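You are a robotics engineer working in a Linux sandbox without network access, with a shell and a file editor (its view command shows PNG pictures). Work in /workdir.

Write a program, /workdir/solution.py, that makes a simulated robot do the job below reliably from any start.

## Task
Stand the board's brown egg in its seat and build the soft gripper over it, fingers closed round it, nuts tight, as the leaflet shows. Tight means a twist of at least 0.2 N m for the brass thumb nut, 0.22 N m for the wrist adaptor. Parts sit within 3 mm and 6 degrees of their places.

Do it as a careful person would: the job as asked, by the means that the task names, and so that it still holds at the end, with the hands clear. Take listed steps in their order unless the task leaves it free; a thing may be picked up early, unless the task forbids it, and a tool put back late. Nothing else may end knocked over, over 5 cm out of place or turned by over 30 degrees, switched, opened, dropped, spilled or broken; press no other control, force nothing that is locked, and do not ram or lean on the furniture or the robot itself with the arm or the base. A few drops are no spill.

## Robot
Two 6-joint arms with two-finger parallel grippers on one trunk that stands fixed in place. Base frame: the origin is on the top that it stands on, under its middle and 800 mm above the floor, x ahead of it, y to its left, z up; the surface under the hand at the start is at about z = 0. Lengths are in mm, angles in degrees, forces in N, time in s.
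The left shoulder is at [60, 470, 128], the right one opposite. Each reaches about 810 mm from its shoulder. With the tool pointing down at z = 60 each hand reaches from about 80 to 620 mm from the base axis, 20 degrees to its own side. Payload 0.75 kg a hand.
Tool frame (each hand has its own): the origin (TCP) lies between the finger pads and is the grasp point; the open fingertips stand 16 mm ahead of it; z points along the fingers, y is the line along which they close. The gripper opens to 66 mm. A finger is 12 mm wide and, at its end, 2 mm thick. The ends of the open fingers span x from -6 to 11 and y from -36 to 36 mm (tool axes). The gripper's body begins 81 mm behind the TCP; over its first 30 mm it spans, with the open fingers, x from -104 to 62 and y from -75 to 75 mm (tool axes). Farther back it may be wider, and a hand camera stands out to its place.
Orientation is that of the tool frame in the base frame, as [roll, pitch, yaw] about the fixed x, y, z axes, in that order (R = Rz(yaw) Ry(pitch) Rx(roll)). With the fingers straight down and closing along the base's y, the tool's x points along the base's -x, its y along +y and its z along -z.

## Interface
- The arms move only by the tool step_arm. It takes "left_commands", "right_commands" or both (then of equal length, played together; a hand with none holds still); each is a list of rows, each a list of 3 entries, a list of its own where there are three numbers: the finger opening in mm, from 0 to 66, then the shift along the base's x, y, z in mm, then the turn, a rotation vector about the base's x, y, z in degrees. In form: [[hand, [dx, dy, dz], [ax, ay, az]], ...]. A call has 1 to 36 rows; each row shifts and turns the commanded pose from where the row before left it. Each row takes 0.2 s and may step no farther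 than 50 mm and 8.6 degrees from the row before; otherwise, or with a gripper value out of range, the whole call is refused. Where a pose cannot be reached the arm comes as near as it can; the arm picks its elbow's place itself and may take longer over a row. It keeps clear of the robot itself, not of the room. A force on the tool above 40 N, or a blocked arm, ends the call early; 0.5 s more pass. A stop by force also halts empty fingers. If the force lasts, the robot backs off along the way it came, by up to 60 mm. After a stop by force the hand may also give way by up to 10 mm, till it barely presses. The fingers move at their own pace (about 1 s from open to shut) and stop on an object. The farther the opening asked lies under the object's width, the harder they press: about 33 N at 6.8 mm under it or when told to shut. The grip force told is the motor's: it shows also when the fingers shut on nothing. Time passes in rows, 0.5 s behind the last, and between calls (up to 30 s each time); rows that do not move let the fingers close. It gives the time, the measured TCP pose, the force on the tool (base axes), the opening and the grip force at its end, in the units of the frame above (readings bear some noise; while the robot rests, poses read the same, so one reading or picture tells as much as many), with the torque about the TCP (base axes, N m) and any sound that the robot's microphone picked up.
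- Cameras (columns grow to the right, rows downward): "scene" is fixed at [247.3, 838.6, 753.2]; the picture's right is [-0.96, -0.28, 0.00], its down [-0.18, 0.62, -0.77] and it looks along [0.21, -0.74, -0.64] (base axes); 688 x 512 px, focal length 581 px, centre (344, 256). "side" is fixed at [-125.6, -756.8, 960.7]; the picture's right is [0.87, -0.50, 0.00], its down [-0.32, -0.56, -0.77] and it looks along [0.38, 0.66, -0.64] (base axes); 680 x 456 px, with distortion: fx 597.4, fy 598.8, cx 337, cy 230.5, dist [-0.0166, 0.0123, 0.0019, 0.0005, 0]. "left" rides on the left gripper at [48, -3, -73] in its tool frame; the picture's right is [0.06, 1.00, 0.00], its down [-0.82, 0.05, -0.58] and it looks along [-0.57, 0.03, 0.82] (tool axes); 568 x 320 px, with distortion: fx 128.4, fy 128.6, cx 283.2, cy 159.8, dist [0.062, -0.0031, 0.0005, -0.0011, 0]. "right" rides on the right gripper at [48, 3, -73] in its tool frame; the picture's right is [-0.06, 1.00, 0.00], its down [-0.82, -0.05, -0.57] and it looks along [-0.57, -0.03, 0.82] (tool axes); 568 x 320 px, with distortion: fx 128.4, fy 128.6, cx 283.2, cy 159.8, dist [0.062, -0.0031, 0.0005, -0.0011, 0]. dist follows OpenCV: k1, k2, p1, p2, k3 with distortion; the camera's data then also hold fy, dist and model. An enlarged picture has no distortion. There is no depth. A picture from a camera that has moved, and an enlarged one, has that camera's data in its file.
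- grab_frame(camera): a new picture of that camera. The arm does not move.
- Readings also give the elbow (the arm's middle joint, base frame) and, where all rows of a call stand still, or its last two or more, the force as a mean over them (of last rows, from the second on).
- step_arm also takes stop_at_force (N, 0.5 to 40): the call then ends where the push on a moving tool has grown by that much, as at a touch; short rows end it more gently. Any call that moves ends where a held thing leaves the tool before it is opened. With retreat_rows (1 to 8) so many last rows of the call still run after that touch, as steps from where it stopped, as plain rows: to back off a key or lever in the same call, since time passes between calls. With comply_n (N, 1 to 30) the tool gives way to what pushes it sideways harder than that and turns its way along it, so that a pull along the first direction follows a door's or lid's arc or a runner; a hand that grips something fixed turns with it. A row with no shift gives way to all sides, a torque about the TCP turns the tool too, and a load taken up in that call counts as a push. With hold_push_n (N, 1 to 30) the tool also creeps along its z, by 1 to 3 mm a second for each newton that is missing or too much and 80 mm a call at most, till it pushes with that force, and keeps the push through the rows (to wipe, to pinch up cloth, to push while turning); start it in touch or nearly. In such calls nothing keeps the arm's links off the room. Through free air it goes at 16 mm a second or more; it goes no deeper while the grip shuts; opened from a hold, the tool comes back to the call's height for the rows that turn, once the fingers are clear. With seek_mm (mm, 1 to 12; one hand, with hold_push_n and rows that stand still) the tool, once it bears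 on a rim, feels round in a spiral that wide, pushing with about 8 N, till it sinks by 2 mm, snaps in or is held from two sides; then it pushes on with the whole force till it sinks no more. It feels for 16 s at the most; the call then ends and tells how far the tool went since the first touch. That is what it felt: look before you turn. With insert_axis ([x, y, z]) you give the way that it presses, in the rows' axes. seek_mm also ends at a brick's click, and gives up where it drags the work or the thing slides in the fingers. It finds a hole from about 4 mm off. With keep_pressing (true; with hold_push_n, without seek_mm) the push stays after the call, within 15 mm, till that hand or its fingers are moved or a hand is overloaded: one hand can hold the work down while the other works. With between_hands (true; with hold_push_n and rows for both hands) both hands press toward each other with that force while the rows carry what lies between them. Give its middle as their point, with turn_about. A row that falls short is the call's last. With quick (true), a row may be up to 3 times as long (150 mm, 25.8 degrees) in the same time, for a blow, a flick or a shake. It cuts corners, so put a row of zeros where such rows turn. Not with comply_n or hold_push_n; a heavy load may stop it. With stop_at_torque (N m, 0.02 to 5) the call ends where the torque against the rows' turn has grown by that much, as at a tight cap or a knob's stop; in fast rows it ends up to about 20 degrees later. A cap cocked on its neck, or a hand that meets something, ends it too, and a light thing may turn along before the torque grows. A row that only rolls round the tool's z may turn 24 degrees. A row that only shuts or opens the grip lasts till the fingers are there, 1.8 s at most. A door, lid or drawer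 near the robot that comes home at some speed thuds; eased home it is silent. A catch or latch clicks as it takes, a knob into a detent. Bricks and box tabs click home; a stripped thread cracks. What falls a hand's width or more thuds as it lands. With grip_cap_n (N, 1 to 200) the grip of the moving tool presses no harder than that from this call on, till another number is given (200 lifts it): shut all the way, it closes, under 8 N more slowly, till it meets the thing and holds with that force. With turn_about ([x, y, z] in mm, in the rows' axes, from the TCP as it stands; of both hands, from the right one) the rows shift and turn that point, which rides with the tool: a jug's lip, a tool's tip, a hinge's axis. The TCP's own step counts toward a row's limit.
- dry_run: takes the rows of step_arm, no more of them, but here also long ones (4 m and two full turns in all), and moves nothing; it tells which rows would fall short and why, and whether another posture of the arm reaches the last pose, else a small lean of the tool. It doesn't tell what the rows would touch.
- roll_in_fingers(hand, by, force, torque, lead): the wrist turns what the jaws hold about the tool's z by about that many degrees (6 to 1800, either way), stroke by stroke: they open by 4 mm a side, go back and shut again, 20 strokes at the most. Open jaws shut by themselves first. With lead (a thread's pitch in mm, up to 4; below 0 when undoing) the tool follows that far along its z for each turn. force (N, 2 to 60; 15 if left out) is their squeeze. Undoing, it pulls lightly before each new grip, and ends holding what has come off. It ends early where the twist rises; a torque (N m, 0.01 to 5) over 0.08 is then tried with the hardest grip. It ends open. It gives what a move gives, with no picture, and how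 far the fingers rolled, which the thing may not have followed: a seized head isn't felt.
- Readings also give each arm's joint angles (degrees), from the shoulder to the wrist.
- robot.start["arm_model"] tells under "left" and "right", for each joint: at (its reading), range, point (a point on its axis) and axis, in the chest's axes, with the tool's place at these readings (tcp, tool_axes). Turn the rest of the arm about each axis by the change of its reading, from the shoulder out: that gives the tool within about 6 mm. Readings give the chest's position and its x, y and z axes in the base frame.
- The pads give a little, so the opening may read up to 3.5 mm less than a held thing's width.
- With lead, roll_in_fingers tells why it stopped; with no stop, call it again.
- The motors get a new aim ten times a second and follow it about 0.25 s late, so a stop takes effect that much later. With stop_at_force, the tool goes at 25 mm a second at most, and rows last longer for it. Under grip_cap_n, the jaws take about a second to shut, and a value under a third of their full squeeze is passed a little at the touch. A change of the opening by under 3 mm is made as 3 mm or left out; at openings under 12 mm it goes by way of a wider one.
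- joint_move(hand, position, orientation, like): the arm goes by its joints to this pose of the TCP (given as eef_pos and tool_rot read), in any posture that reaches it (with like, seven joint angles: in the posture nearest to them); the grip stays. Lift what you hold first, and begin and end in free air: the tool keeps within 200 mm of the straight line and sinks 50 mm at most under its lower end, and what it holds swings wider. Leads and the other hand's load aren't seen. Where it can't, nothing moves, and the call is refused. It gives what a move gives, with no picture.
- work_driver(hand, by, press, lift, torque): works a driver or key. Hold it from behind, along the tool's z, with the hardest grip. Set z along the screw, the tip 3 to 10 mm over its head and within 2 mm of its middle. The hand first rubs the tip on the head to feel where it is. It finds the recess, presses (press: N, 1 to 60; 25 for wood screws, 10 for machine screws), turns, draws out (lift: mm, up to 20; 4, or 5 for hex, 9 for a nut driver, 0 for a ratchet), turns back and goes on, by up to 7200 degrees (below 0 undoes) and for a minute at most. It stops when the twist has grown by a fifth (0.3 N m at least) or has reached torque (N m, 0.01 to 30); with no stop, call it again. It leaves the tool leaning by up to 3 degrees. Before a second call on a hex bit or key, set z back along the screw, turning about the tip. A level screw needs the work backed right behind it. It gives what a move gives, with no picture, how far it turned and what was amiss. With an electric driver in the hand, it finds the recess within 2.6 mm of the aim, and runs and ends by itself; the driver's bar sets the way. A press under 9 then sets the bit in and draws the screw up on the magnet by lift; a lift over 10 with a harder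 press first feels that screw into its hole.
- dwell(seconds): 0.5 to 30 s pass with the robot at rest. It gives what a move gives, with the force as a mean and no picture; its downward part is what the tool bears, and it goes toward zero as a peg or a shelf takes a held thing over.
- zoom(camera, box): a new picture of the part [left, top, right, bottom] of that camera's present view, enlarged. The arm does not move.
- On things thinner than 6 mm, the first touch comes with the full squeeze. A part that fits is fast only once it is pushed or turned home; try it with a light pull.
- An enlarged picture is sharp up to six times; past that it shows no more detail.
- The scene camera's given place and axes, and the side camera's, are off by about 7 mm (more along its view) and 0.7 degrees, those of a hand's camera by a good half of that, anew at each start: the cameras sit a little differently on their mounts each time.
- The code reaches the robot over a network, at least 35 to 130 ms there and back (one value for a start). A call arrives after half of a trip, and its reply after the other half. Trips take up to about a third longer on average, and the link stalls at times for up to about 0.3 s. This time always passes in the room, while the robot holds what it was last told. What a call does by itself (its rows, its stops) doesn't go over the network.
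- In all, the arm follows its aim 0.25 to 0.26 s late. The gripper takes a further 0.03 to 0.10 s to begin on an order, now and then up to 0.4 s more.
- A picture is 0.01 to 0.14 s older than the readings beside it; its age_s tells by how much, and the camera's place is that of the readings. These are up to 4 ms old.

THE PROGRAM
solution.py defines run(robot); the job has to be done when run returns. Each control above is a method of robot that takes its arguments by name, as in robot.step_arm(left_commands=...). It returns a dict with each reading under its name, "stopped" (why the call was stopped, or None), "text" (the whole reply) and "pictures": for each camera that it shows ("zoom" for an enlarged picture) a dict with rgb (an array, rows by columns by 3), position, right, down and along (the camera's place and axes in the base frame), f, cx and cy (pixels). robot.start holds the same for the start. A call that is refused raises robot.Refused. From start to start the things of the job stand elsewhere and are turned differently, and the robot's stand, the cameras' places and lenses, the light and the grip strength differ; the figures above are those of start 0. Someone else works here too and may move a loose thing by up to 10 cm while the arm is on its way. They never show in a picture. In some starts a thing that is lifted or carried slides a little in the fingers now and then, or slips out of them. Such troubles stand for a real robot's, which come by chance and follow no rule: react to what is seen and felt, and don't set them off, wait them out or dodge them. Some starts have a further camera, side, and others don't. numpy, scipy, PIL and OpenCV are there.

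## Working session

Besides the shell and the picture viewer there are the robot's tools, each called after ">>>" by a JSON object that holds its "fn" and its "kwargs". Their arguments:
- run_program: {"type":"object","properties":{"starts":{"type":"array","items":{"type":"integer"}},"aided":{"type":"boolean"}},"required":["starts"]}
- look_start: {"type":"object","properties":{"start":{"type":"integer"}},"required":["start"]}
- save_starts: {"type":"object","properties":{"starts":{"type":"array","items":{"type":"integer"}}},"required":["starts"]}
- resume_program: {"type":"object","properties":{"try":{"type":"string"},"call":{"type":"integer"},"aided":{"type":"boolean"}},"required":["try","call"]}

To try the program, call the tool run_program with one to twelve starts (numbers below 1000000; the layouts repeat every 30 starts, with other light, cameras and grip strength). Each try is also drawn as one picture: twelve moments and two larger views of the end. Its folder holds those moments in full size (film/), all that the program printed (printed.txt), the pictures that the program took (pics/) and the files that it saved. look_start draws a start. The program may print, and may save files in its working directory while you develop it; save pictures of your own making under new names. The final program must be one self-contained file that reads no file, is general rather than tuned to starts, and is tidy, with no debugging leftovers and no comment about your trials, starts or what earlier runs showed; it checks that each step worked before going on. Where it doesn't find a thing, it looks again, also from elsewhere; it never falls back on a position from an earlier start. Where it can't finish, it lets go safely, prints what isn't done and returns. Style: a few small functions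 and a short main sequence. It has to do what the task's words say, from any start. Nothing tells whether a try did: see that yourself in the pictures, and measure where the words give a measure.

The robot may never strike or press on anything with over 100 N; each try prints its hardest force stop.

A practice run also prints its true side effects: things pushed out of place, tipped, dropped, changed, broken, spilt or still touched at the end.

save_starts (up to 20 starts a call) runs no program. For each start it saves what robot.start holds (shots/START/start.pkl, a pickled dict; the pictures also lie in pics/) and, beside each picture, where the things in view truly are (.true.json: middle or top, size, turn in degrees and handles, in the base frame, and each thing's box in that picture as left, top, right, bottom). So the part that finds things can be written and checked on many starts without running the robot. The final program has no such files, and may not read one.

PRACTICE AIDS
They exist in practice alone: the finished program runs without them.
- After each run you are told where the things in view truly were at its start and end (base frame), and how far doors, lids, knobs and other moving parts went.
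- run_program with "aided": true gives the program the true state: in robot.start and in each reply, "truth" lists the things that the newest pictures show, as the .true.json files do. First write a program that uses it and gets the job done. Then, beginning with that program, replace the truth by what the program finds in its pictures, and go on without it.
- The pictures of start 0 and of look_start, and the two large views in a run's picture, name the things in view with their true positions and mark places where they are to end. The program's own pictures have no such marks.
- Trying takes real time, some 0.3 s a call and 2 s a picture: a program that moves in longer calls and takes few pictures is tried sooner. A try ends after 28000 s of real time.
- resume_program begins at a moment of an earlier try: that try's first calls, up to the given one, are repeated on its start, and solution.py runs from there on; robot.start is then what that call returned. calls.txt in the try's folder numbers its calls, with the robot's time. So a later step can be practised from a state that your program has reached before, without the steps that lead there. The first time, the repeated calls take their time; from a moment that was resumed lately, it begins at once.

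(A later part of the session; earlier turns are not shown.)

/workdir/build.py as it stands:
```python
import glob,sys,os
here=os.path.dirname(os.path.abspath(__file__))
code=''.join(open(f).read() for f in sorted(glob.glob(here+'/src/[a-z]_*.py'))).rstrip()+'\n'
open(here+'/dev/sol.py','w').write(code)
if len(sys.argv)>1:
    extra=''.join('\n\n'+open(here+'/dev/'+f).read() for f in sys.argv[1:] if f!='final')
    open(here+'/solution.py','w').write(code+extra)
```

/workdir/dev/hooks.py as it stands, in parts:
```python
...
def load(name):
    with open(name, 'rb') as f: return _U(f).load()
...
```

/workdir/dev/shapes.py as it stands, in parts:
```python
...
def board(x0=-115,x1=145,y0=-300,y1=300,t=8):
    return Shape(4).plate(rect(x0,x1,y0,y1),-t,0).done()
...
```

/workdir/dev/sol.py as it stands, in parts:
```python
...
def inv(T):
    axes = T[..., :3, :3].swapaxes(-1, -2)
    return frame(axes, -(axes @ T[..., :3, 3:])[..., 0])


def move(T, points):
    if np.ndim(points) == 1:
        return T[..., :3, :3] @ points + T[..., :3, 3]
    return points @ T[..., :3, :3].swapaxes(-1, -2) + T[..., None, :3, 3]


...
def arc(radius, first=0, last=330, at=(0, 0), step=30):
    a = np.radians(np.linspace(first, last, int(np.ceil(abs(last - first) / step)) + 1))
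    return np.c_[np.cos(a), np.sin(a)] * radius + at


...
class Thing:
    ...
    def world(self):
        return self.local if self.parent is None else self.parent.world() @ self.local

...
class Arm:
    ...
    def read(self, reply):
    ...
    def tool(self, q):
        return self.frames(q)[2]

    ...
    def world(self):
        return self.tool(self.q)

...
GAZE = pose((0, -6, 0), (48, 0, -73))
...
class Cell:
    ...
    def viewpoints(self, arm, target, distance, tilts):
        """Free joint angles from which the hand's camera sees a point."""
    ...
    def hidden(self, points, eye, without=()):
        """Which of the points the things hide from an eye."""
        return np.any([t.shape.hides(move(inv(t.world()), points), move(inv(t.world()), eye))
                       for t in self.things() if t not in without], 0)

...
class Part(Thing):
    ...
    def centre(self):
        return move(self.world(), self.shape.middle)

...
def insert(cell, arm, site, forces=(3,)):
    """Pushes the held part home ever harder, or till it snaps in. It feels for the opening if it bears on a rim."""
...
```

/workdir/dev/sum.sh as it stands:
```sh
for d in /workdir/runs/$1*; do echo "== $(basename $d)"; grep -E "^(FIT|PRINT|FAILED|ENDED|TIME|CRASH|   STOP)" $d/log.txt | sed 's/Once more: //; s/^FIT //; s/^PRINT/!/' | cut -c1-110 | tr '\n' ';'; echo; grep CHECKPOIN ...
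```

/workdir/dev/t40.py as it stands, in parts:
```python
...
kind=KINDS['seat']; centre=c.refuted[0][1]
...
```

```bash
cd /workdir/dev; export OMP_NUM_THREADS=1; python3 ../build.py; cat > /tmp/t1.py <<'EOF'
import sys; sys.path.insert(0, '/workdir/dev')
from sol import *
exec(open('hooks.py').read())
c,_=load('../runs/059_start244/ck_1708.pkl'); CELL=c
p=[p for p in c.parts if p.kind.name=='ring' and not p.placed][0]
print=_print
print(p.centre(), move(inv(c.board.world()), p.centre()))
for d in (175, 220, 270, 330):
    for tilts in ((10,25,40),(52,)):
        for arm in c.arms:
            q=c.viewpoints(arm, p.centre(), d+p.kind.size+18, tilts)
            probes = p.centre() + 8 * np.c_[arc(1, step=60), np.full(7, .5)]
            print(d, tilts, arm.name, len(q), sorted([round(c.hidden(probes,(arm.tool(x)@GAZE)[:3,3],[p]).mean(),2) for x in q])[:4])
EOF
python3 /tmp/t1.py; cd ../runs; for d in 054_start165 055_start195 056_start225 056_start214 055_start184 054_start154; do sh ../dev/sum.sh $d 2>/dev/null | head -2 | cut -c1-700; done; grep -h -B2 "  FLIP" 05[3-6]*/log.txt | grep -v FLIP | cut -c1-150 | head -20
```

```text
== 054_start165
seat 1;egg 1;! 182 the egg does not sit right.;palm 1;egg 2;finger 1;! 503 the finger does not sit right.;! 536 the finger does not sit right.;! 571 the finger does not sit right.;! 605 the finger does not sit right.;FAILED the finger is not fitted;ENDED the finger is not fitted;
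== 055_start195
seat 1;egg 1;   STOP 497 stopped in row 1 (left hand): the held thing left the tool; the commanded pose is now the measured;! 497 the left hand met something.;! 519 the egg is not where it was.;! 542 the egg is not where it was.;! 553 no camera gets near enough.;ENDED the egg is not upright;
== 056_start225
seat 1;egg 1;palm 1;nut 1;nut 2;nut 3;finger 1;   STOP 1428 stopped in row 1 (right hand): the force on the tool passed its limit at 40 N (the readings are f;! 1428 the right hand met something.;   STOP 1449 stopped in row 17 (right hand): the force on the tool passed its limit at 40 N (the readings are ;! 1449 the right arm met something.;   STOP 1464 stopped in row 4 (right hand): the force on the tool passed its limit at 40 N (the readings are f;! 1464 the right arm met something.;! 1486 the finger is not where it was seen.;finger 2;finger 3;! 1750 the left arm has no free way.;! 1761 the finger has slipped.;! 1797 the finger is not where it was seen.;ring 1;ring 2;! 2066 the ring is not 
== 056_start214
seat 1;egg 1;! 204 the egg does not sit right.;palm 1;nut 1;nut 2;nut 3;finger 1;   STOP 1328 stopped in row 1 (right hand): the arm was blocked (hand on something outside); the commanded pos;! 1328 the right hand met something.;   STOP 1346 stopped in row 1 (right hand): the arm was blocked (hand on something outside); the commanded pos;! 1346 the right hand met something.;   STOP 1354 stopped in row 1 (right hand): the arm was blocked (hand on something outside); the commanded pos;! 1354 the right hand met something.;   STOP 1367 stopped in row 1 (right hand): the force on the tool passed its limit at 40 N (the readings are f;! 1367 the right hand met something.;! 1387 the finger is not wh
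== 055_start184
seat 1;egg 1;
== 054_start154
seat 1;egg 1;   STOP 122 stopped in row 1 (left hand): the held thing left the tool; the commanded pose is now the measured;! 122 the left hand met something.;palm 1;egg 2;finger 1;finger 2;finger 3;ring 1;ring 2;! 883 no hand gets at the ring.;ring 3;! 972 no hand gets at the ring.;! 992 the right hand met something.;! 1011 the ring is not where it was.;! 1025 the ring is not where it was seen.;FAILED the ring is not fitted;ENDED the ring is not fitted;
    watch 1317 scene False [ 36.8   1.6 -10.8  -1.4 -14.3  -0.8] F [-1.4 -1.4 -0.7] stand [ 4.1  1.2  0.9 -0.6  0.2  2.5]
    watch 1318 side False [ 36.8   1.6 -10.8  -1.4 -14.3  -0.8] F [-1.4 -1.4 -0.7] stand [ 4.1  1.2  0.9 -0.6  0.2  2.5]
--
   see 1334 side board True score 0.88 seen 99 sur 2 step [-0.3  0.  -0.   0.   0.   0.1] doubt [0.2 0.4 0.4 0.1 0.1 0.1]
    regain True board [360.3  -8.4   0.3] stand [4.6 2.9 2.5] F [array([2.2, 0.7, 4.4]), array([-0.1,  1.1, 15. ])]
--
   see 1341 right finger True score 0.39 seen 39 sur 2 / score 0.65 seen 45 sur 15 step [-5.4  4.4 -2.3 10.3 -1.6  2.9] doubt [0.3 0.2 0.4 0.4 0.6 0.5
draw_out calls 1335-1341 t 1554 cpu 0.4 
--
   see 1360 side board True score 0.88 seen 125 sur 1 step [-0.1 -0.2  0.1  0.   0.   0. ] doubt [0.2 0.4 0.3 0.1 0.1 0.1]
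    regain True board [356.9 -13.8   0.4] stand [3.5 1.9 2.4] F [array([2.2, 0.7, 4.4]), array([-1.3, -0.4, 11.7])]
   SOUND 1363 heard thud
--
   see 1373 side board True score 0.87 seen 124 sur 1 step [-0.1 -0.1  0.1  0.   0.   0. ] doubt [0.1 0.3 0.3 0.  0.  0. ]
    regain True board [355.5 -16.2   0.4] stand [ 6.1 -1.7 -0.3] F [array([2.2, 0.7, 4.4]), array([ 2.3,  2.7, 13.8])]
--
   see 1574 right ring True score 0.75 seen 197 sur 1 step [ 0.2 -0.3  0.4 -0.3  0.2 -0. ] doubt [0.3 1.3 1.2 4.  2.  0. ]
draw_out calls 1569-1574 t 1794 cpu 0.4 
   send 1577 right 29 rows from [ 27.3  70.3  11.3  48.9 111.   81.4] to [ 82.3  38.2  71.6 -37.3  40.6  54.5] miss [ -1.4  16.5 -50.8  15.1  41.6 -19
   send 1579 right 6 rows from [ 81.   54.7  20.8 -22.3  82.2  35.1] to [ 82.3  38.2  71.6 -37.3  40.6  54.5] miss [ -1.4  16.6 -50.5  15.3  42.4 -19.Traceback (most recent call last):
  File "/tmp/t1.py", line 6, in <module>
    print=_print
          ^^^^^^
NameError: name '_print' is not defined
```

```bash
cd /workdir/dev; export OMP_NUM_THREADS=1; sed -i '/^print=_print/d' /tmp/t1.py; python3 /tmp/t1.py; sh sum.sh 056_start225 | cut -c700-2500
```

```text
[520.6 -92.   18.8] [151.8 -83.2  -4.2]
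175 (10, 25, 40) left 0 []
175 (10, 25, 40) right 0 []
175 (52,) left 1 [np.float64(0.14)]
175 (52,) right 0 []
220 (10, 25, 40) left 3 [np.float64(0.14), np.float64(0.14), np.float64(0.14)]
220 (10, 25, 40) right 13 [np.float64(0.14), np.float64(0.14), np.float64(0.14), np.float64(0.14)]
220 (52,) left 4 [np.float64(0.14), np.float64(0.14), np.float64(0.14), np.float64(0.14)]
220 (52,) right 3 [np.float64(0.14), np.float64(0.14), np.float64(0.14)]
270 (10, 25, 40) left 7 [np.float64(0.14), np.float64(0.14), np.float64(0.14), np.float64(0.14)]
270 (10, 25, 40) right 51 [np.float64(0.14), np.float64(0.14), np.float64(0.14), np.float64(0.14)]
270 (52,) left 9 [np.float64(0.14), np.float64(0.14), np.float64(0.14), np.float64(0.14)]
270 (52,) right 12 [np.float64(0.14), np.float64(0.14), np.float64(0.14), np.float64(0.14)]
330 (10, 25, 40) left 16 [np.float64(0.14), np.float64(0.14), np.float64(0.14), np.float64(0.14)]
330 (10, 25, 40) right 54 [np.float64(0.14), np.float64(0.14), np.float64(0.14), np.float64(0.14)]
330 (52,) left 13 [np.float64(0.14), np.float64(0.14), np.float64(0.14), np.float64(0.14)]
330 (52,) right 25 [np.float64(0.14), np.float64(0.14), np.float64(0.14), np.float64(0.14)]

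 where it was seen.;ring 3;! 2271 no ring is to be seen.;! 2326 no ring is to be seen.;! 2378 no ring is to be seen.;! 2432 no ring is to be seen.;! 2486 no ring is to be seen.;! 2541 no ring is to be seen.;! 2598 no ring is to be seen.;! 2656 no ring is to be seen.;! 2714 no ring is to be seen.;! 2770 no ring is to be seen.;! 2826 no ring is to be seen.;! 2882 no ring is to be seen.;FAILED the ring is not fitted;ENDED the ring is not fitted;
```

```bash
cd /workdir/runs; grep -n -E "draw_board|^PRINT|^FIT ring|confirm ring" 056_start225/log.txt | cut -c1-140 | head -30; grep "TRUTH" 056_start225/log.txt | tail -1; cat 056_start225/printed.txt | tail -3; ls 056_start225 | head -30 | tr '\n' ' '; sed -n 1,200p ../src/d_belief.py
```

```text
1229:PRINT 1428 Once more: the right hand met something.
1267:PRINT 1449 Once more: the right arm met something.
1295:PRINT 1464 Once more: the right arm met something.
1327:PRINT 1486 Once more: the finger is not where it was seen.
1622:PRINT 1750 Once more: the left arm has no free way.
1638:PRINT 1761 Once more: the finger has slipped.
1674:PRINT 1797 Once more: the finger is not where it was seen.
1877:FIT ring 1
1887:confirm ring calls 1992-1998 t 2103 cpu 3.4 [  53.4 -261.7    4.9] tilt 0
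1961:FIT ring 2
1971:confirm ring calls 2059-2066 SETBACK the ring is not where it was seen
1972:PRINT 2066 Once more: the ring is not where it was seen.
2027:draw_board calls 2072-2123 t 2211 cpu 4.9 
2036:confirm ring calls 2123-2129 t 2219 cpu 3.2 [ 196.  -104.6   -4.8] tilt 180
2133:FIT ring 3
2185:PRINT 2271 Once more: no ring is to be seen.
2248:PRINT 2326 Once more: no ring is to be seen.
2308:PRINT 2378 Once more: no ring is to be seen.
2374:PRINT 2432 Once more: no ring is to be seen.
2437:PRINT 2486 Once more: no ring is to be seen.
2510:PRINT 2541 Once more: no ring is to be seen.
2573:PRINT 2598 Once more: no ring is to be seen.
2640:PRINT 2656 Once more: no ring is to be seen.
2706:PRINT 2714 Once more: no ring is to be seen.
2776:PRINT 2770 Once more: no ring is to be seen.
2845:PRINT 2826 Once more: no ring is to be seen.
2913:PRINT 2882 Once more: no ring is to be seen.
    TRUTH end seat [-1, -2, 48] y27 t0; egg [-1, 0, 81] y56 t12; palm [-7, -13, 202] y150 t0; finger [-37, -2, 145] y180 t0; ring [21, 33, 202] y-143 t0; finger [17, -34, 145] y-61 t0; finger [18, 31, 145] y60 t0; ring [19, -38, 202] y-23 t0; nut [-35, 59, 189] y-169 t0; nut [69, -2, 189] y169 t0; nut [-36, -62, 189] y-37 t0; adaptor [-107, -10, 44] y-90 t0
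calls.txt cf_110.pkl cf_1486.pkl cf_1726.pkl cf_1797.pkl cf_1820.pkl cf_197.pkl cf_1998.pkl cf_2066.pkl cf_2129.pkl cf_264.pkl cf_46.pkl cf_523.pkl cf_565.pkl cf_753.pkl ck_104.pkl ck_1428.pkl ck_1449.pkl ck_1464.pkl ck_1486.pkl ck_1592.pkl ck_1704.pkl ck_1750.pkl ck_1761.pkl ck_1797.pkl ck_191.pkl ck_1992.pkl ck_2059.pkl ck_2066.pkl ck_2222.pkl # ------------------------------------------------------------------------------------------------ belief

class Thing:
    """Something rigid, placed in the frame of its parent, or in the base frame."""

    def __init__(self, shape, local, parent=None, sway=np.zeros(6)):
        self.shape, self.local, self.parent, self.sway, self.span = shape, local, parent, sway, slice(0)

    def drift(self, scale):
        """The doubt that a push of this size adds."""
        return spread(np.minimum(np.multiply(scale, self.sway), (60, 60, 1, 1, 1, 15)))

    def world(self):
        return self.local if self.parent is None else self.parent.world() @ self.local

    def slope(self):
        return np.eye(6)

    def nudge(self, step):
        self.local = self.local @ untwist(step)


class Belief:
    """A Kalman filter over the errors of all things, arms and cameras."""

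    def __init__(self):
        self.nodes, self.cov = [], np.zeros((0, 0))

    def reset(self, node, doubt):
        """Takes a node in, or forgets what was learnt about its errors."""
        if node not in self.nodes:
            self.nodes.append(node)
            node.span = slice(len(self.cov), len(self.cov) + len(doubt))
            self.cov = np.pad(self.cov, (0, len(doubt)))
        self.cov[node.span] = self.cov[:, node.span] = 0
        return self.loosen(node, doubt)

    def loosen(self, node, doubt):
        self.cov[node.span, node.span] += doubt
        return node

    def jolt(self, thing, scale=1):
        """Allows for a thing, and for all that it stands on, having been pushed."""
        while isinstance(thing, Thing):
            thing = self.loosen(thing, thing.drift(scale)).parent

    def slope(self, thing, other):
        """How the pose of a thing, seen from another, depends on all the errors."""
        slope, back = np.zeros((6, len(self.cov))), inv(thing.world())
        for node, sign in ((thing, 1), (other, -1)):
            while node is not None:
                slope[:, node.span] += sign * adjoint(back @ node.world()) @ node.slope()
                node = node.parent
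        return slope

    def doubt(self, thing, other):
        slope = self.slope(thing, other)
        return slope @ self.cov @ slope.T

    def learn(self, thing, camera, fit):
        """Takes in a fit that started from the present belief. No fit counts as exact."""
        slope, doubt = self.slope(thing, camera), self.doubt(thing, camera)
        eye = (inv(thing.world()) @ camera.world())[:3, 3]
        floor = np.linalg.inv(np.eye(6) + fit.info @ thing.shape.vagueness(eye))
        pull = floor @ (fit.info @ fit.step + np.linalg.solve(doubt + 1e-8 * np.eye(6), fit.step))
        gain = self.cov @ slope.T @ np.linalg.inv(np.eye(6) + floor @ fit.info @ doubt)
        cov, carry = self.cov - gain @ floor @ fit.info @ slope @ self.cov, np.eye(len(self.cov))
        axes = {node: node.world()[:3, :3] for node in self.nodes if isinstance(node, Thing)}
        for node in self.nodes:
            node.nudge(gain[node.span] @ pull)
        for node, before in axes.items():  # what doubt is left keeps its direction in the room
            carry[node.span, node.span] = np.kron(np.eye(2), node.world()[:3, :3].T @ before)
        self.cov = carry @ (cov + cov.T) / 2 @ carry.T

    def adopt(self, thing, parent):
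        """From now on the thing moves with this parent."""
        slope = self.slope(thing, parent)
        rows = slope @ self.cov
        self.cov[thing.span], self.cov[:, thing.span] = rows, rows.T
        self.cov[thing.span, thing.span] = rows @ slope.T
        thing.local, thing.parent = inv(np.eye(4) if parent is None else parent.world()) @ thing.world(), parent


def loose(where, shift, turn):
    """The covariance of a pose that may shift, and may turn about a point or in a frame."""
    carry = adjoint(where if np.ndim(where) == 2 else pose(at=where))
    return carry @ spread(np.broadcast_to(shift, 3), np.broadcast_to(turn, 3)) @ carry.T
```

```bash
cd /workdir; wc -l src/*; cat src/e_arm.py
```

```text
   135 src/a_geometry.py
   250 src/b_shapes.py
   258 src/c_vision.py
    89 src/d_belief.py
   276 src/e_arm.py
    96 src/f_space.py
   278 src/g_cell.py
   236 src/h_parts.py
   683 src/i_handling.py
   179 src/j_job.py
  2480 total
# -------------------------------------------------------------------------------------------------- arms

UPPER_ARM, FOREARM, WRIST, BEND, STRETCHED = 305.9, 300.0, 199.8, 11.31, 601.5
LOW, HIGH = np.array([-100, -95, 23, -168, 14, -168]), np.array([100, 66, 165, 168, 121, 168])
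FRICTION = np.array([.22, .55, .45, .12, .15, .22])
STIFFNESS = np.array([.8, 2, 1.4, .5, .5, .3])
PLAY = np.array([.05, .06, .1, .12, .12, .15])
WIDEST = 66
ROUGHLY = np.array([1, 1, 1, 1.5, 1.5, 1.5])
HAND = Shape().block(rect(-22, 26, -76, 76), -100, -76).block(rect(-112, -30, -22, 22), -135, -90)
HAND = HAND.block(rect(24, 62, -10, 10), -100, -75).block(rect(-32, 32, -32, 32), -225, -100).done()
LINK = Shape().block(rect(-34, 34, -34, 34), -25, 320).done()


def spin(axis, degrees):
    """Like about(), for the y or z axis, and quicker."""
    i, j = (2, 0) if axis is Y else (0, 1)
    T = np.tile(np.eye(4), np.shape(degrees) + (1, 1))
    T[..., i, i] = T[..., j, j] = np.cos(np.radians(degrees))
    T[..., j, i] = np.sin(np.radians(degrees))
    T[..., i, j] = -T[..., j, i]
    return T


def links(base, side, q):
    """The frames of upper arm, forearm and tool at the joint angles q."""
    q1, q2, q3, q4, q5, q6 = np.moveaxis(q, -1, 0)
    upper = base @ spin(Z, side * q1) @ spin(Y, q2 + BEND)
    fore = upper @ along(Z, UPPER_ARM) @ spin(Y, q3 - BEND)
    wrist = fore @ along(Z, FOREARM) @ spin(Z, side * q4) @ spin(Y, q5) @ spin(Z, side * q6)
    return upper, fore, wrist @ along(Z, WRIST)


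def joint_angles(base, side, tool):
    """The joint angles for a pose of the tool, with the elbow up and the wrist bent forward."""
    tool = inv(base) @ tool
    x, y, z = np.moveaxis(move(tool, -WRIST * Z), -1, 0)
    cos = (x * x + y * y + z * z - UPPER_ARM ** 2 - FOREARM ** 2) / (2 * UPPER_ARM * FOREARM)
    elbow = np.arccos(np.clip(cos, -1, 1))
    lean = np.arctan2(np.hypot(x, y), z) - np.arctan2(FOREARM * np.sin(elbow), UPPER_ARM + FOREARM * np.cos(elbow))
    waist, lean, elbow = np.degrees([np.arctan2(y, x), lean, elbow])
    R = spin(Y, -lean - elbow) @ spin(Z, -waist) @ tool
    roll, pitch, turn = np.degrees([np.arctan2(R[..., 1, 2], R[..., 0, 2]), np.arccos(R[..., 2, 2].clip(-1, 1)),
                                    np.arctan2(R[..., 2, 1], -R[..., 2, 0])])
    return np.stack([side * waist, lean - BEND, elbow + BEND, side * roll, pitch, side * turn], -1)


def steps_between(a, b):
    """The shifts and turns, in the base's axes, that lead from the poses a to the poses b."""
    return np.concatenate([b[..., :3, 3] - a[..., :3, 3], twist(b @ inv(a))[..., 3:]], -1)


def leeway(q):
    """How far the joints are from the ends of their useful range. A nearly straight elbow steers badly."""
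    return np.minimum((q - LOW) * (1, 1, .25, 1, 1, 1), HIGH - q).min(-1)


@lru_cache(64)
def hand_spheres(opening):
    """Spheres that cover the hand, as x, y, z and radius in the tool frame."""
    finger = [(x, y, z, 0) for z in (15.5, 11, 6, 0, -7, -15) for y in (.1 * (15.5 - z), 2 + .44 * (15.5 - z))
              for x in np.linspace(-.8 - .36 * (15.5 - z), 9 + .22 * (15.5 - z), 3 + (z < 8) + (z < -3))]
    finger += [(x, y, z, r) for y, z, r, xs in ((12, -24, 9, (-8, 1, 11)), (15, -37, 11, (-12, 1, 13)),
                                                (16, -53, 13, (-16, 1, 18)), (16, -70, 13, (-9, 9))) for x in xs]
    fingers = [(x, side * (y + opening / 2), z, r) for x, y, z, r in finger for side in (1, -1)]
    rail = [(x, y, z, 7) for x, z in ((-24, -97), (-13, -87), (13, -87), (24, -97)) for y in np.linspace(-69, 69, 13)]
    rail += [(x, y, z, 0) for x, z in ((-30, -96), (-19, -81), (19, -81), (30, -96)) for y in (-75, 75)]
    cameras = [(x, y, z, 13.5) for x, z in ((-96, -111), (-78, -119)) for y in (-10, 10)]
    cameras += [(x, y, z, 2) for x, z in ((-109, -116), (-101, -97), (-64, -114)) for y in (-19, 19)]
    body = [(53, -83, 12.5), (35, -84, 7), (-33, -94, 11), (-52, -125, 13), (-24, -120, 21), (-2, -120, 20),
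            (0, -160, 36), (0, -200, 40)]
    return np.array(fingers + rail + cameras + [(x, 0, z, r) for x, z, r in body])


class Arm:
    """One arm: its motors' angles, and the errors that tell where its tool truly is."""

    def __init__(self, robot, name):
        self.robot, self.name, self.side = robot, name, 1 if name == 'right' else -1
        chest = frame(np.array(robot.start['chest axes']).T, robot.start['chest position'])
        self.shoulder = pose(at=move(chest, np.array(robot.start['arm_model'][name]['point'][1])))
        self.errors = np.zeros(18)  # the shoulder's twist, the joints' offsets, the joints' passing play
        self.parent, self.span, self.load, self.moored = None, slice(0), None, False
        self.travel, self.opening, self.girth, self.snaps, self.q = 0, WIDEST, 0, 0, np.zeros(6)
        self.read(robot.start)

    def read(self, reply):
        axes = Rotation.from_euler('xyz', reply[self.name + '_tool_rot'], degrees=True).as_matrix()
        self.reading = frame(axes, reply[self.name + '_eef_pos'])
        before, self.q = self.q, joint_angles(self.shoulder, self.side, self.reading)
        self.travel += abs(self.q - before).sum()
        self.width = float(np.clip(reply[self.name + '_grip_width'], 0, WIDEST))
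        self.snaps += 'snap' in str(reply.get('heard'))
        self.force = np.array(reply[self.name + '_wrist_force'])
        self.torque = np.array(reply[self.name + '_wrist_torque'])
        wrists = self.tool(self.q + .01 * np.eye(7, 6, -1)) @ along(Z, -WRIST)
        torques = steps_between(wrists[0], wrists[1:]) / .01 @ np.r_[np.degrees(self.force) / 1000, self.torque]
        if not self.moored:  # the forces read falsely while the hand grips something that is screwed down
            self.lag = np.clip(.3 * np.tanh((self.q - before) / .3) * FRICTION - torques / STIFFNESS, -FRICTION, FRICTION)

    def frames(self, q, errors=None):
        errors = self.errors if errors is None else errors
        return links(self.shoulder @ untwist(errors[..., :6]), self.side, q + errors[..., 6:12] + errors[..., 12:])

    def tool(self, q):
        return self.frames(q)[2]

    def joints(self, tool):
        base = self.shoulder @ untwist(self.errors[:6])
        return joint_angles(base, self.side, tool) - self.errors[6:12] - self.errors[12:]

    def world(self):
        return self.tool(self.q)

    def slope(self):
        return twist(inv(self.world()) @ self.frames(self.q, self.errors + .01 * np.eye(18))[2]).T / .01

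    def nudge(self, step):
        self.errors = self.errors + step

    def bodies(self):
        upper, fore, tool = self.frames(self.q)
        return [(jaws_shape(round(self.width)), tool), (HAND, tool), (LINK, fore), (LINK, upper)]

    def spheres(self, q, opening=None, laden=True):
        """Centres and radii of spheres that cover the arm and its load at each of the joint angles q."""
        _, fore, tool = self.frames(q)
        hand = hand_spheres(round(self.width if opening is None else opening))
        if laden and self.load is not None:
            hand = np.r_[hand, np.pad(move(self.load.local, self.load.shape.points), ((0, 0), (0, 1)))]
        centres = np.concatenate([move(tool, hand[:, :3]), move(fore, np.outer(range(0, 300, 50), Z))], -2)
        return centres, np.r_[hand[:, 3], [42] * 6]

    def play(self, steps, rest=0, **options):
        """Runs rows of shift and turn, and then some still rows. Tells why they were stopped, if at all."""
        splits = 1 + (norm(steps.reshape(-1, 2, 3), axis=2) / (49, 25 if 'quick' in options else 8.5)).max(1).astype(int)
        steps = np.pad(np.repeat(steps / splits[:, None], splits, 0), ((0, rest), (0, 0)))
        rows = [[float(self.opening), step[:3].tolist(), step[3:].tolist()] for step in steps]
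        for first in range(0, len(rows), 36):
            reply = self.robot.step_arm(**{self.name + '_commands': rows[first:first + 36]}, **options)
            self.read(reply)
            if reply['stopped']:
                break
        if reply[self.name + '_joint angles'][3] < BEND:
            self.bend_elbow(reply[self.name + '_tool_rot'])
        return reply['stopped']

    def bend_elbow(self, orientation):
        """Brings back an elbow that has passed through straight. Rows would leave it on the wrong side."""
        inward = unit(self.shoulder[:3, 3] - move(self.reading, -WRIST * Z))
        goal = pose(at=22 * inward + 15 * Z) @ self.reading
        like = np.insert(joint_angles(self.shoulder, self.side, goal), 2, 0)
        self.read(self.robot.joint_move(hand=self.name, position=goal[:3, 3].tolist(), orientation=list(orientation),
                                        like=like.tolist()))

    def follow(self, path, lags, **options):
        """Runs through joint angles, a row each, aiming past them by the lags and by the sag under gravity."""
        _, fore, tool = links(self.shoulder, self.side, path[:, None] + .01 * np.eye(7, 6, -1))
        heights = .05 * fore[..., 2, 3] + .145 * move(tool, -96 * Z)[..., 2]
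        aims = links(self.shoulder, self.side, path + lags + (heights[:, 1:] - heights[:, :1]) / .01 / STIFFNESS)[2]
        self.lag = lags[-1]
        return self.play(steps_between(aims[:-1], aims[1:]), **options)

    def send(self, path, **options):
        """Runs along a path of joint angles, and pushes each joint through its friction."""
        path, lags = np.r_[[self.q], path], [self.lag]
        for step in np.diff(path, axis=0):
            lags.append(np.clip(lags[-1] + step * FRICTION / .15, -FRICTION, FRICTION))
        return self.follow(path, lags, **options)

    def set_jaws(self, opening, squeeze=None):
        self.opening, self.moored = min(opening, WIDEST), False
        self.play(np.zeros((0, 6)), rest=1, **({} if squeeze is None else {'grip_cap_n': squeeze}))

    def gripping(self):
        """Whether the jaws are still kept apart by what they closed on."""
        return bool(self.width > .7 * self.girth - 3)

    def push(self, axis, force, rest, **options):
        return self.play(np.zeros((0, 6)), rest, hold_push_n=force, insert_axis=axis.tolist(), **options)

    def press(self, axis, force):
        """Creeps along an axis till the tool pushes with this force and gets no farther."""
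        for _ in range(6):
            before = self.world()
            if self.push(axis, force, 6) or (self.world() - before)[:3, 3] @ axis < .4:
                break

    def ease(self, axis):
        """Takes off a push, which would otherwise stay."""
        for _ in range(3):
            if self.bearing(axis) > 3:
                self.push(axis, 1, 12)

    def feel(self, axis, force, width):
        """Feels round on a rim for the opening."""
        self.push(axis, force, 2, seek_mm=width)

    def drag(self, q, axis):
        """The force that the joints' friction takes up when the tool moves along an axis."""
        return 1000 * np.radians(abs(self.joints(pose(at=axis) @ self.tool(q)) - q)) @ (FRICTION * STIFFNESS)

    def bearing(self, axis):
        """The force with which the tool bears on something along an axis."""
        return -self.force @ axis - self.drag(self.q, axis)

    def error(self, held, goal):
        return twist(inv(goal) @ self.world() @ held)

    def correct(self, held, goal, tolerance, **options):
        """One small step that brings a frame held by the tool near its goal, in spite of friction and scatter."""
        rng, probes = np.random.default_rng(0), self.tool(self.q + .01 * np.eye(6))
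        error = self.error(held, goal) / tolerance
        effect = (twist(inv(goal) @ probes @ held) / tolerance - error) / .01
        forward = steps_between(self.world(), probes) / .01
        best, scatter = -error @ np.linalg.solve(effect, forward), rng.normal(size=(32, 1, 6))
        longest = max(3, norm(best[:3]))
        lags = (self.lag + .3 * FRICTION * rng.normal(size=scatter.shape)).clip(-FRICTION, FRICTION)
        for size in (1.5, .7, .3):
            steps = best + size * rng.normal(size=(200, 6)) * (1, 1, 1, .2, .2, .2)
            steps[::2, 3:] = 0
            steps *= np.minimum(1, longest / norm(steps[:, :3], axis=1))[:, None]
            sizes = norm(steps.reshape(-1, 2, 3), axis=2)
            sizes = np.minimum(.8 * sizes, (.35, .27) + sizes * (.12, 0)).repeat(3, 1)
            pushes = (steps + sizes * scatter) @ np.linalg.inv(forward)
            moves = pushes + .8 * (lags - (lags + pushes).clip(-FRICTION, FRICTION))
            best = steps[np.hypot(.8, norm(error + moves @ effect, axis=2)).mean(0).argmin()]
        return self.play(best[None], **options)

    def reachable(self, tool):
        """This pose of the tool, leaned about the fingertips if the elbow would be all but straight in it."""
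        wrist = move(tool, -WRIST * Z) - self.shoulder[:3, 3] - self.errors[:3]
        axis = np.cross(tool[:3, 2], unit(wrist))
        lean = np.degrees(max(norm(wrist) - STRETCHED, 0) / (WRIST + 15) / (axis @ axis + .01))
        return pivot(move(tool, 15 * Z), pose(lean * axis)) @ tool

    def lead(self, held, goals, tolerance=ROUGHLY, limit=11):
        """Takes a held frame through poses that lie close together. It gives up where it meets resistance."""
        for goal in goals:
            goal = self.reachable(goal @ inv(held)) @ held
            way = unit((goal - self.world() @ held)[:3, 3])
            if self.correct(held, goal, tolerance) or self.bearing(way) > limit:
                self.ease(way)
                raise Setback(f'the {self.name} hand met something')

    def settle(self, held, goal, tolerance, tries=10):
        """Brings a held frame within the tolerance of its goal, as far as it can."""
        for _ in range(tries):
            if abs(self.error(held, goal) / tolerance).max() > 1:
                self.lead(held, [goal], tolerance)

    def glide(self, held, start, goal, stride=12, limit=11):
        """Leads a held frame along a straight way."""
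        way = twist(inv(start) @ goal)
        count = int(max(norm(way[:3]) / stride, norm(way[3:]) / 5)) + 1
        self.lead(held, start @ untwist(np.outer(np.arange(1, count + 1) / count, way)), limit=limit)

    def near(self, q):
        return norm(self.error(pose(), self.tool(q)) / np.repeat((16, 4), 3)) < 1

    def paced(self, waypoints, speed):
        """Joint angles through the waypoints, a row apart at this speed, starting and ending softly."""
        waypoints = np.r_[[self.q], np.reshape(waypoints, (-1, 6))]
        fine = np.concatenate([np.linspace(a, b, 12, endpoint=False) for a, b in zip(waypoints, waypoints[1:])]
                              + [waypoints[-1:]])
        tools = self.tool(fine)
        steps = twist(inv(tools[:-1]) @ tools[1:])
        rows = np.max([norm(steps[:, :3], axis=1) / (.2 * speed), norm(steps[:, 3:], axis=1) / min(6.5, speed / 12),
                       abs(np.diff(fine, axis=0)).max(1) / 12], axis=0)
        rows = np.r_[0, np.cumsum(rows + 1e-9)]
        count = int(np.ceil(rows[-1]))
        pace = np.r_[.4, np.ones(count - 1), .6] if count > 2 else np.ones(count)
        marks = np.cumsum(pace) / pace.sum() * rows[-1]
        return np.stack([np.interp(marks, rows, column) for column in fine.T], 1)
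```

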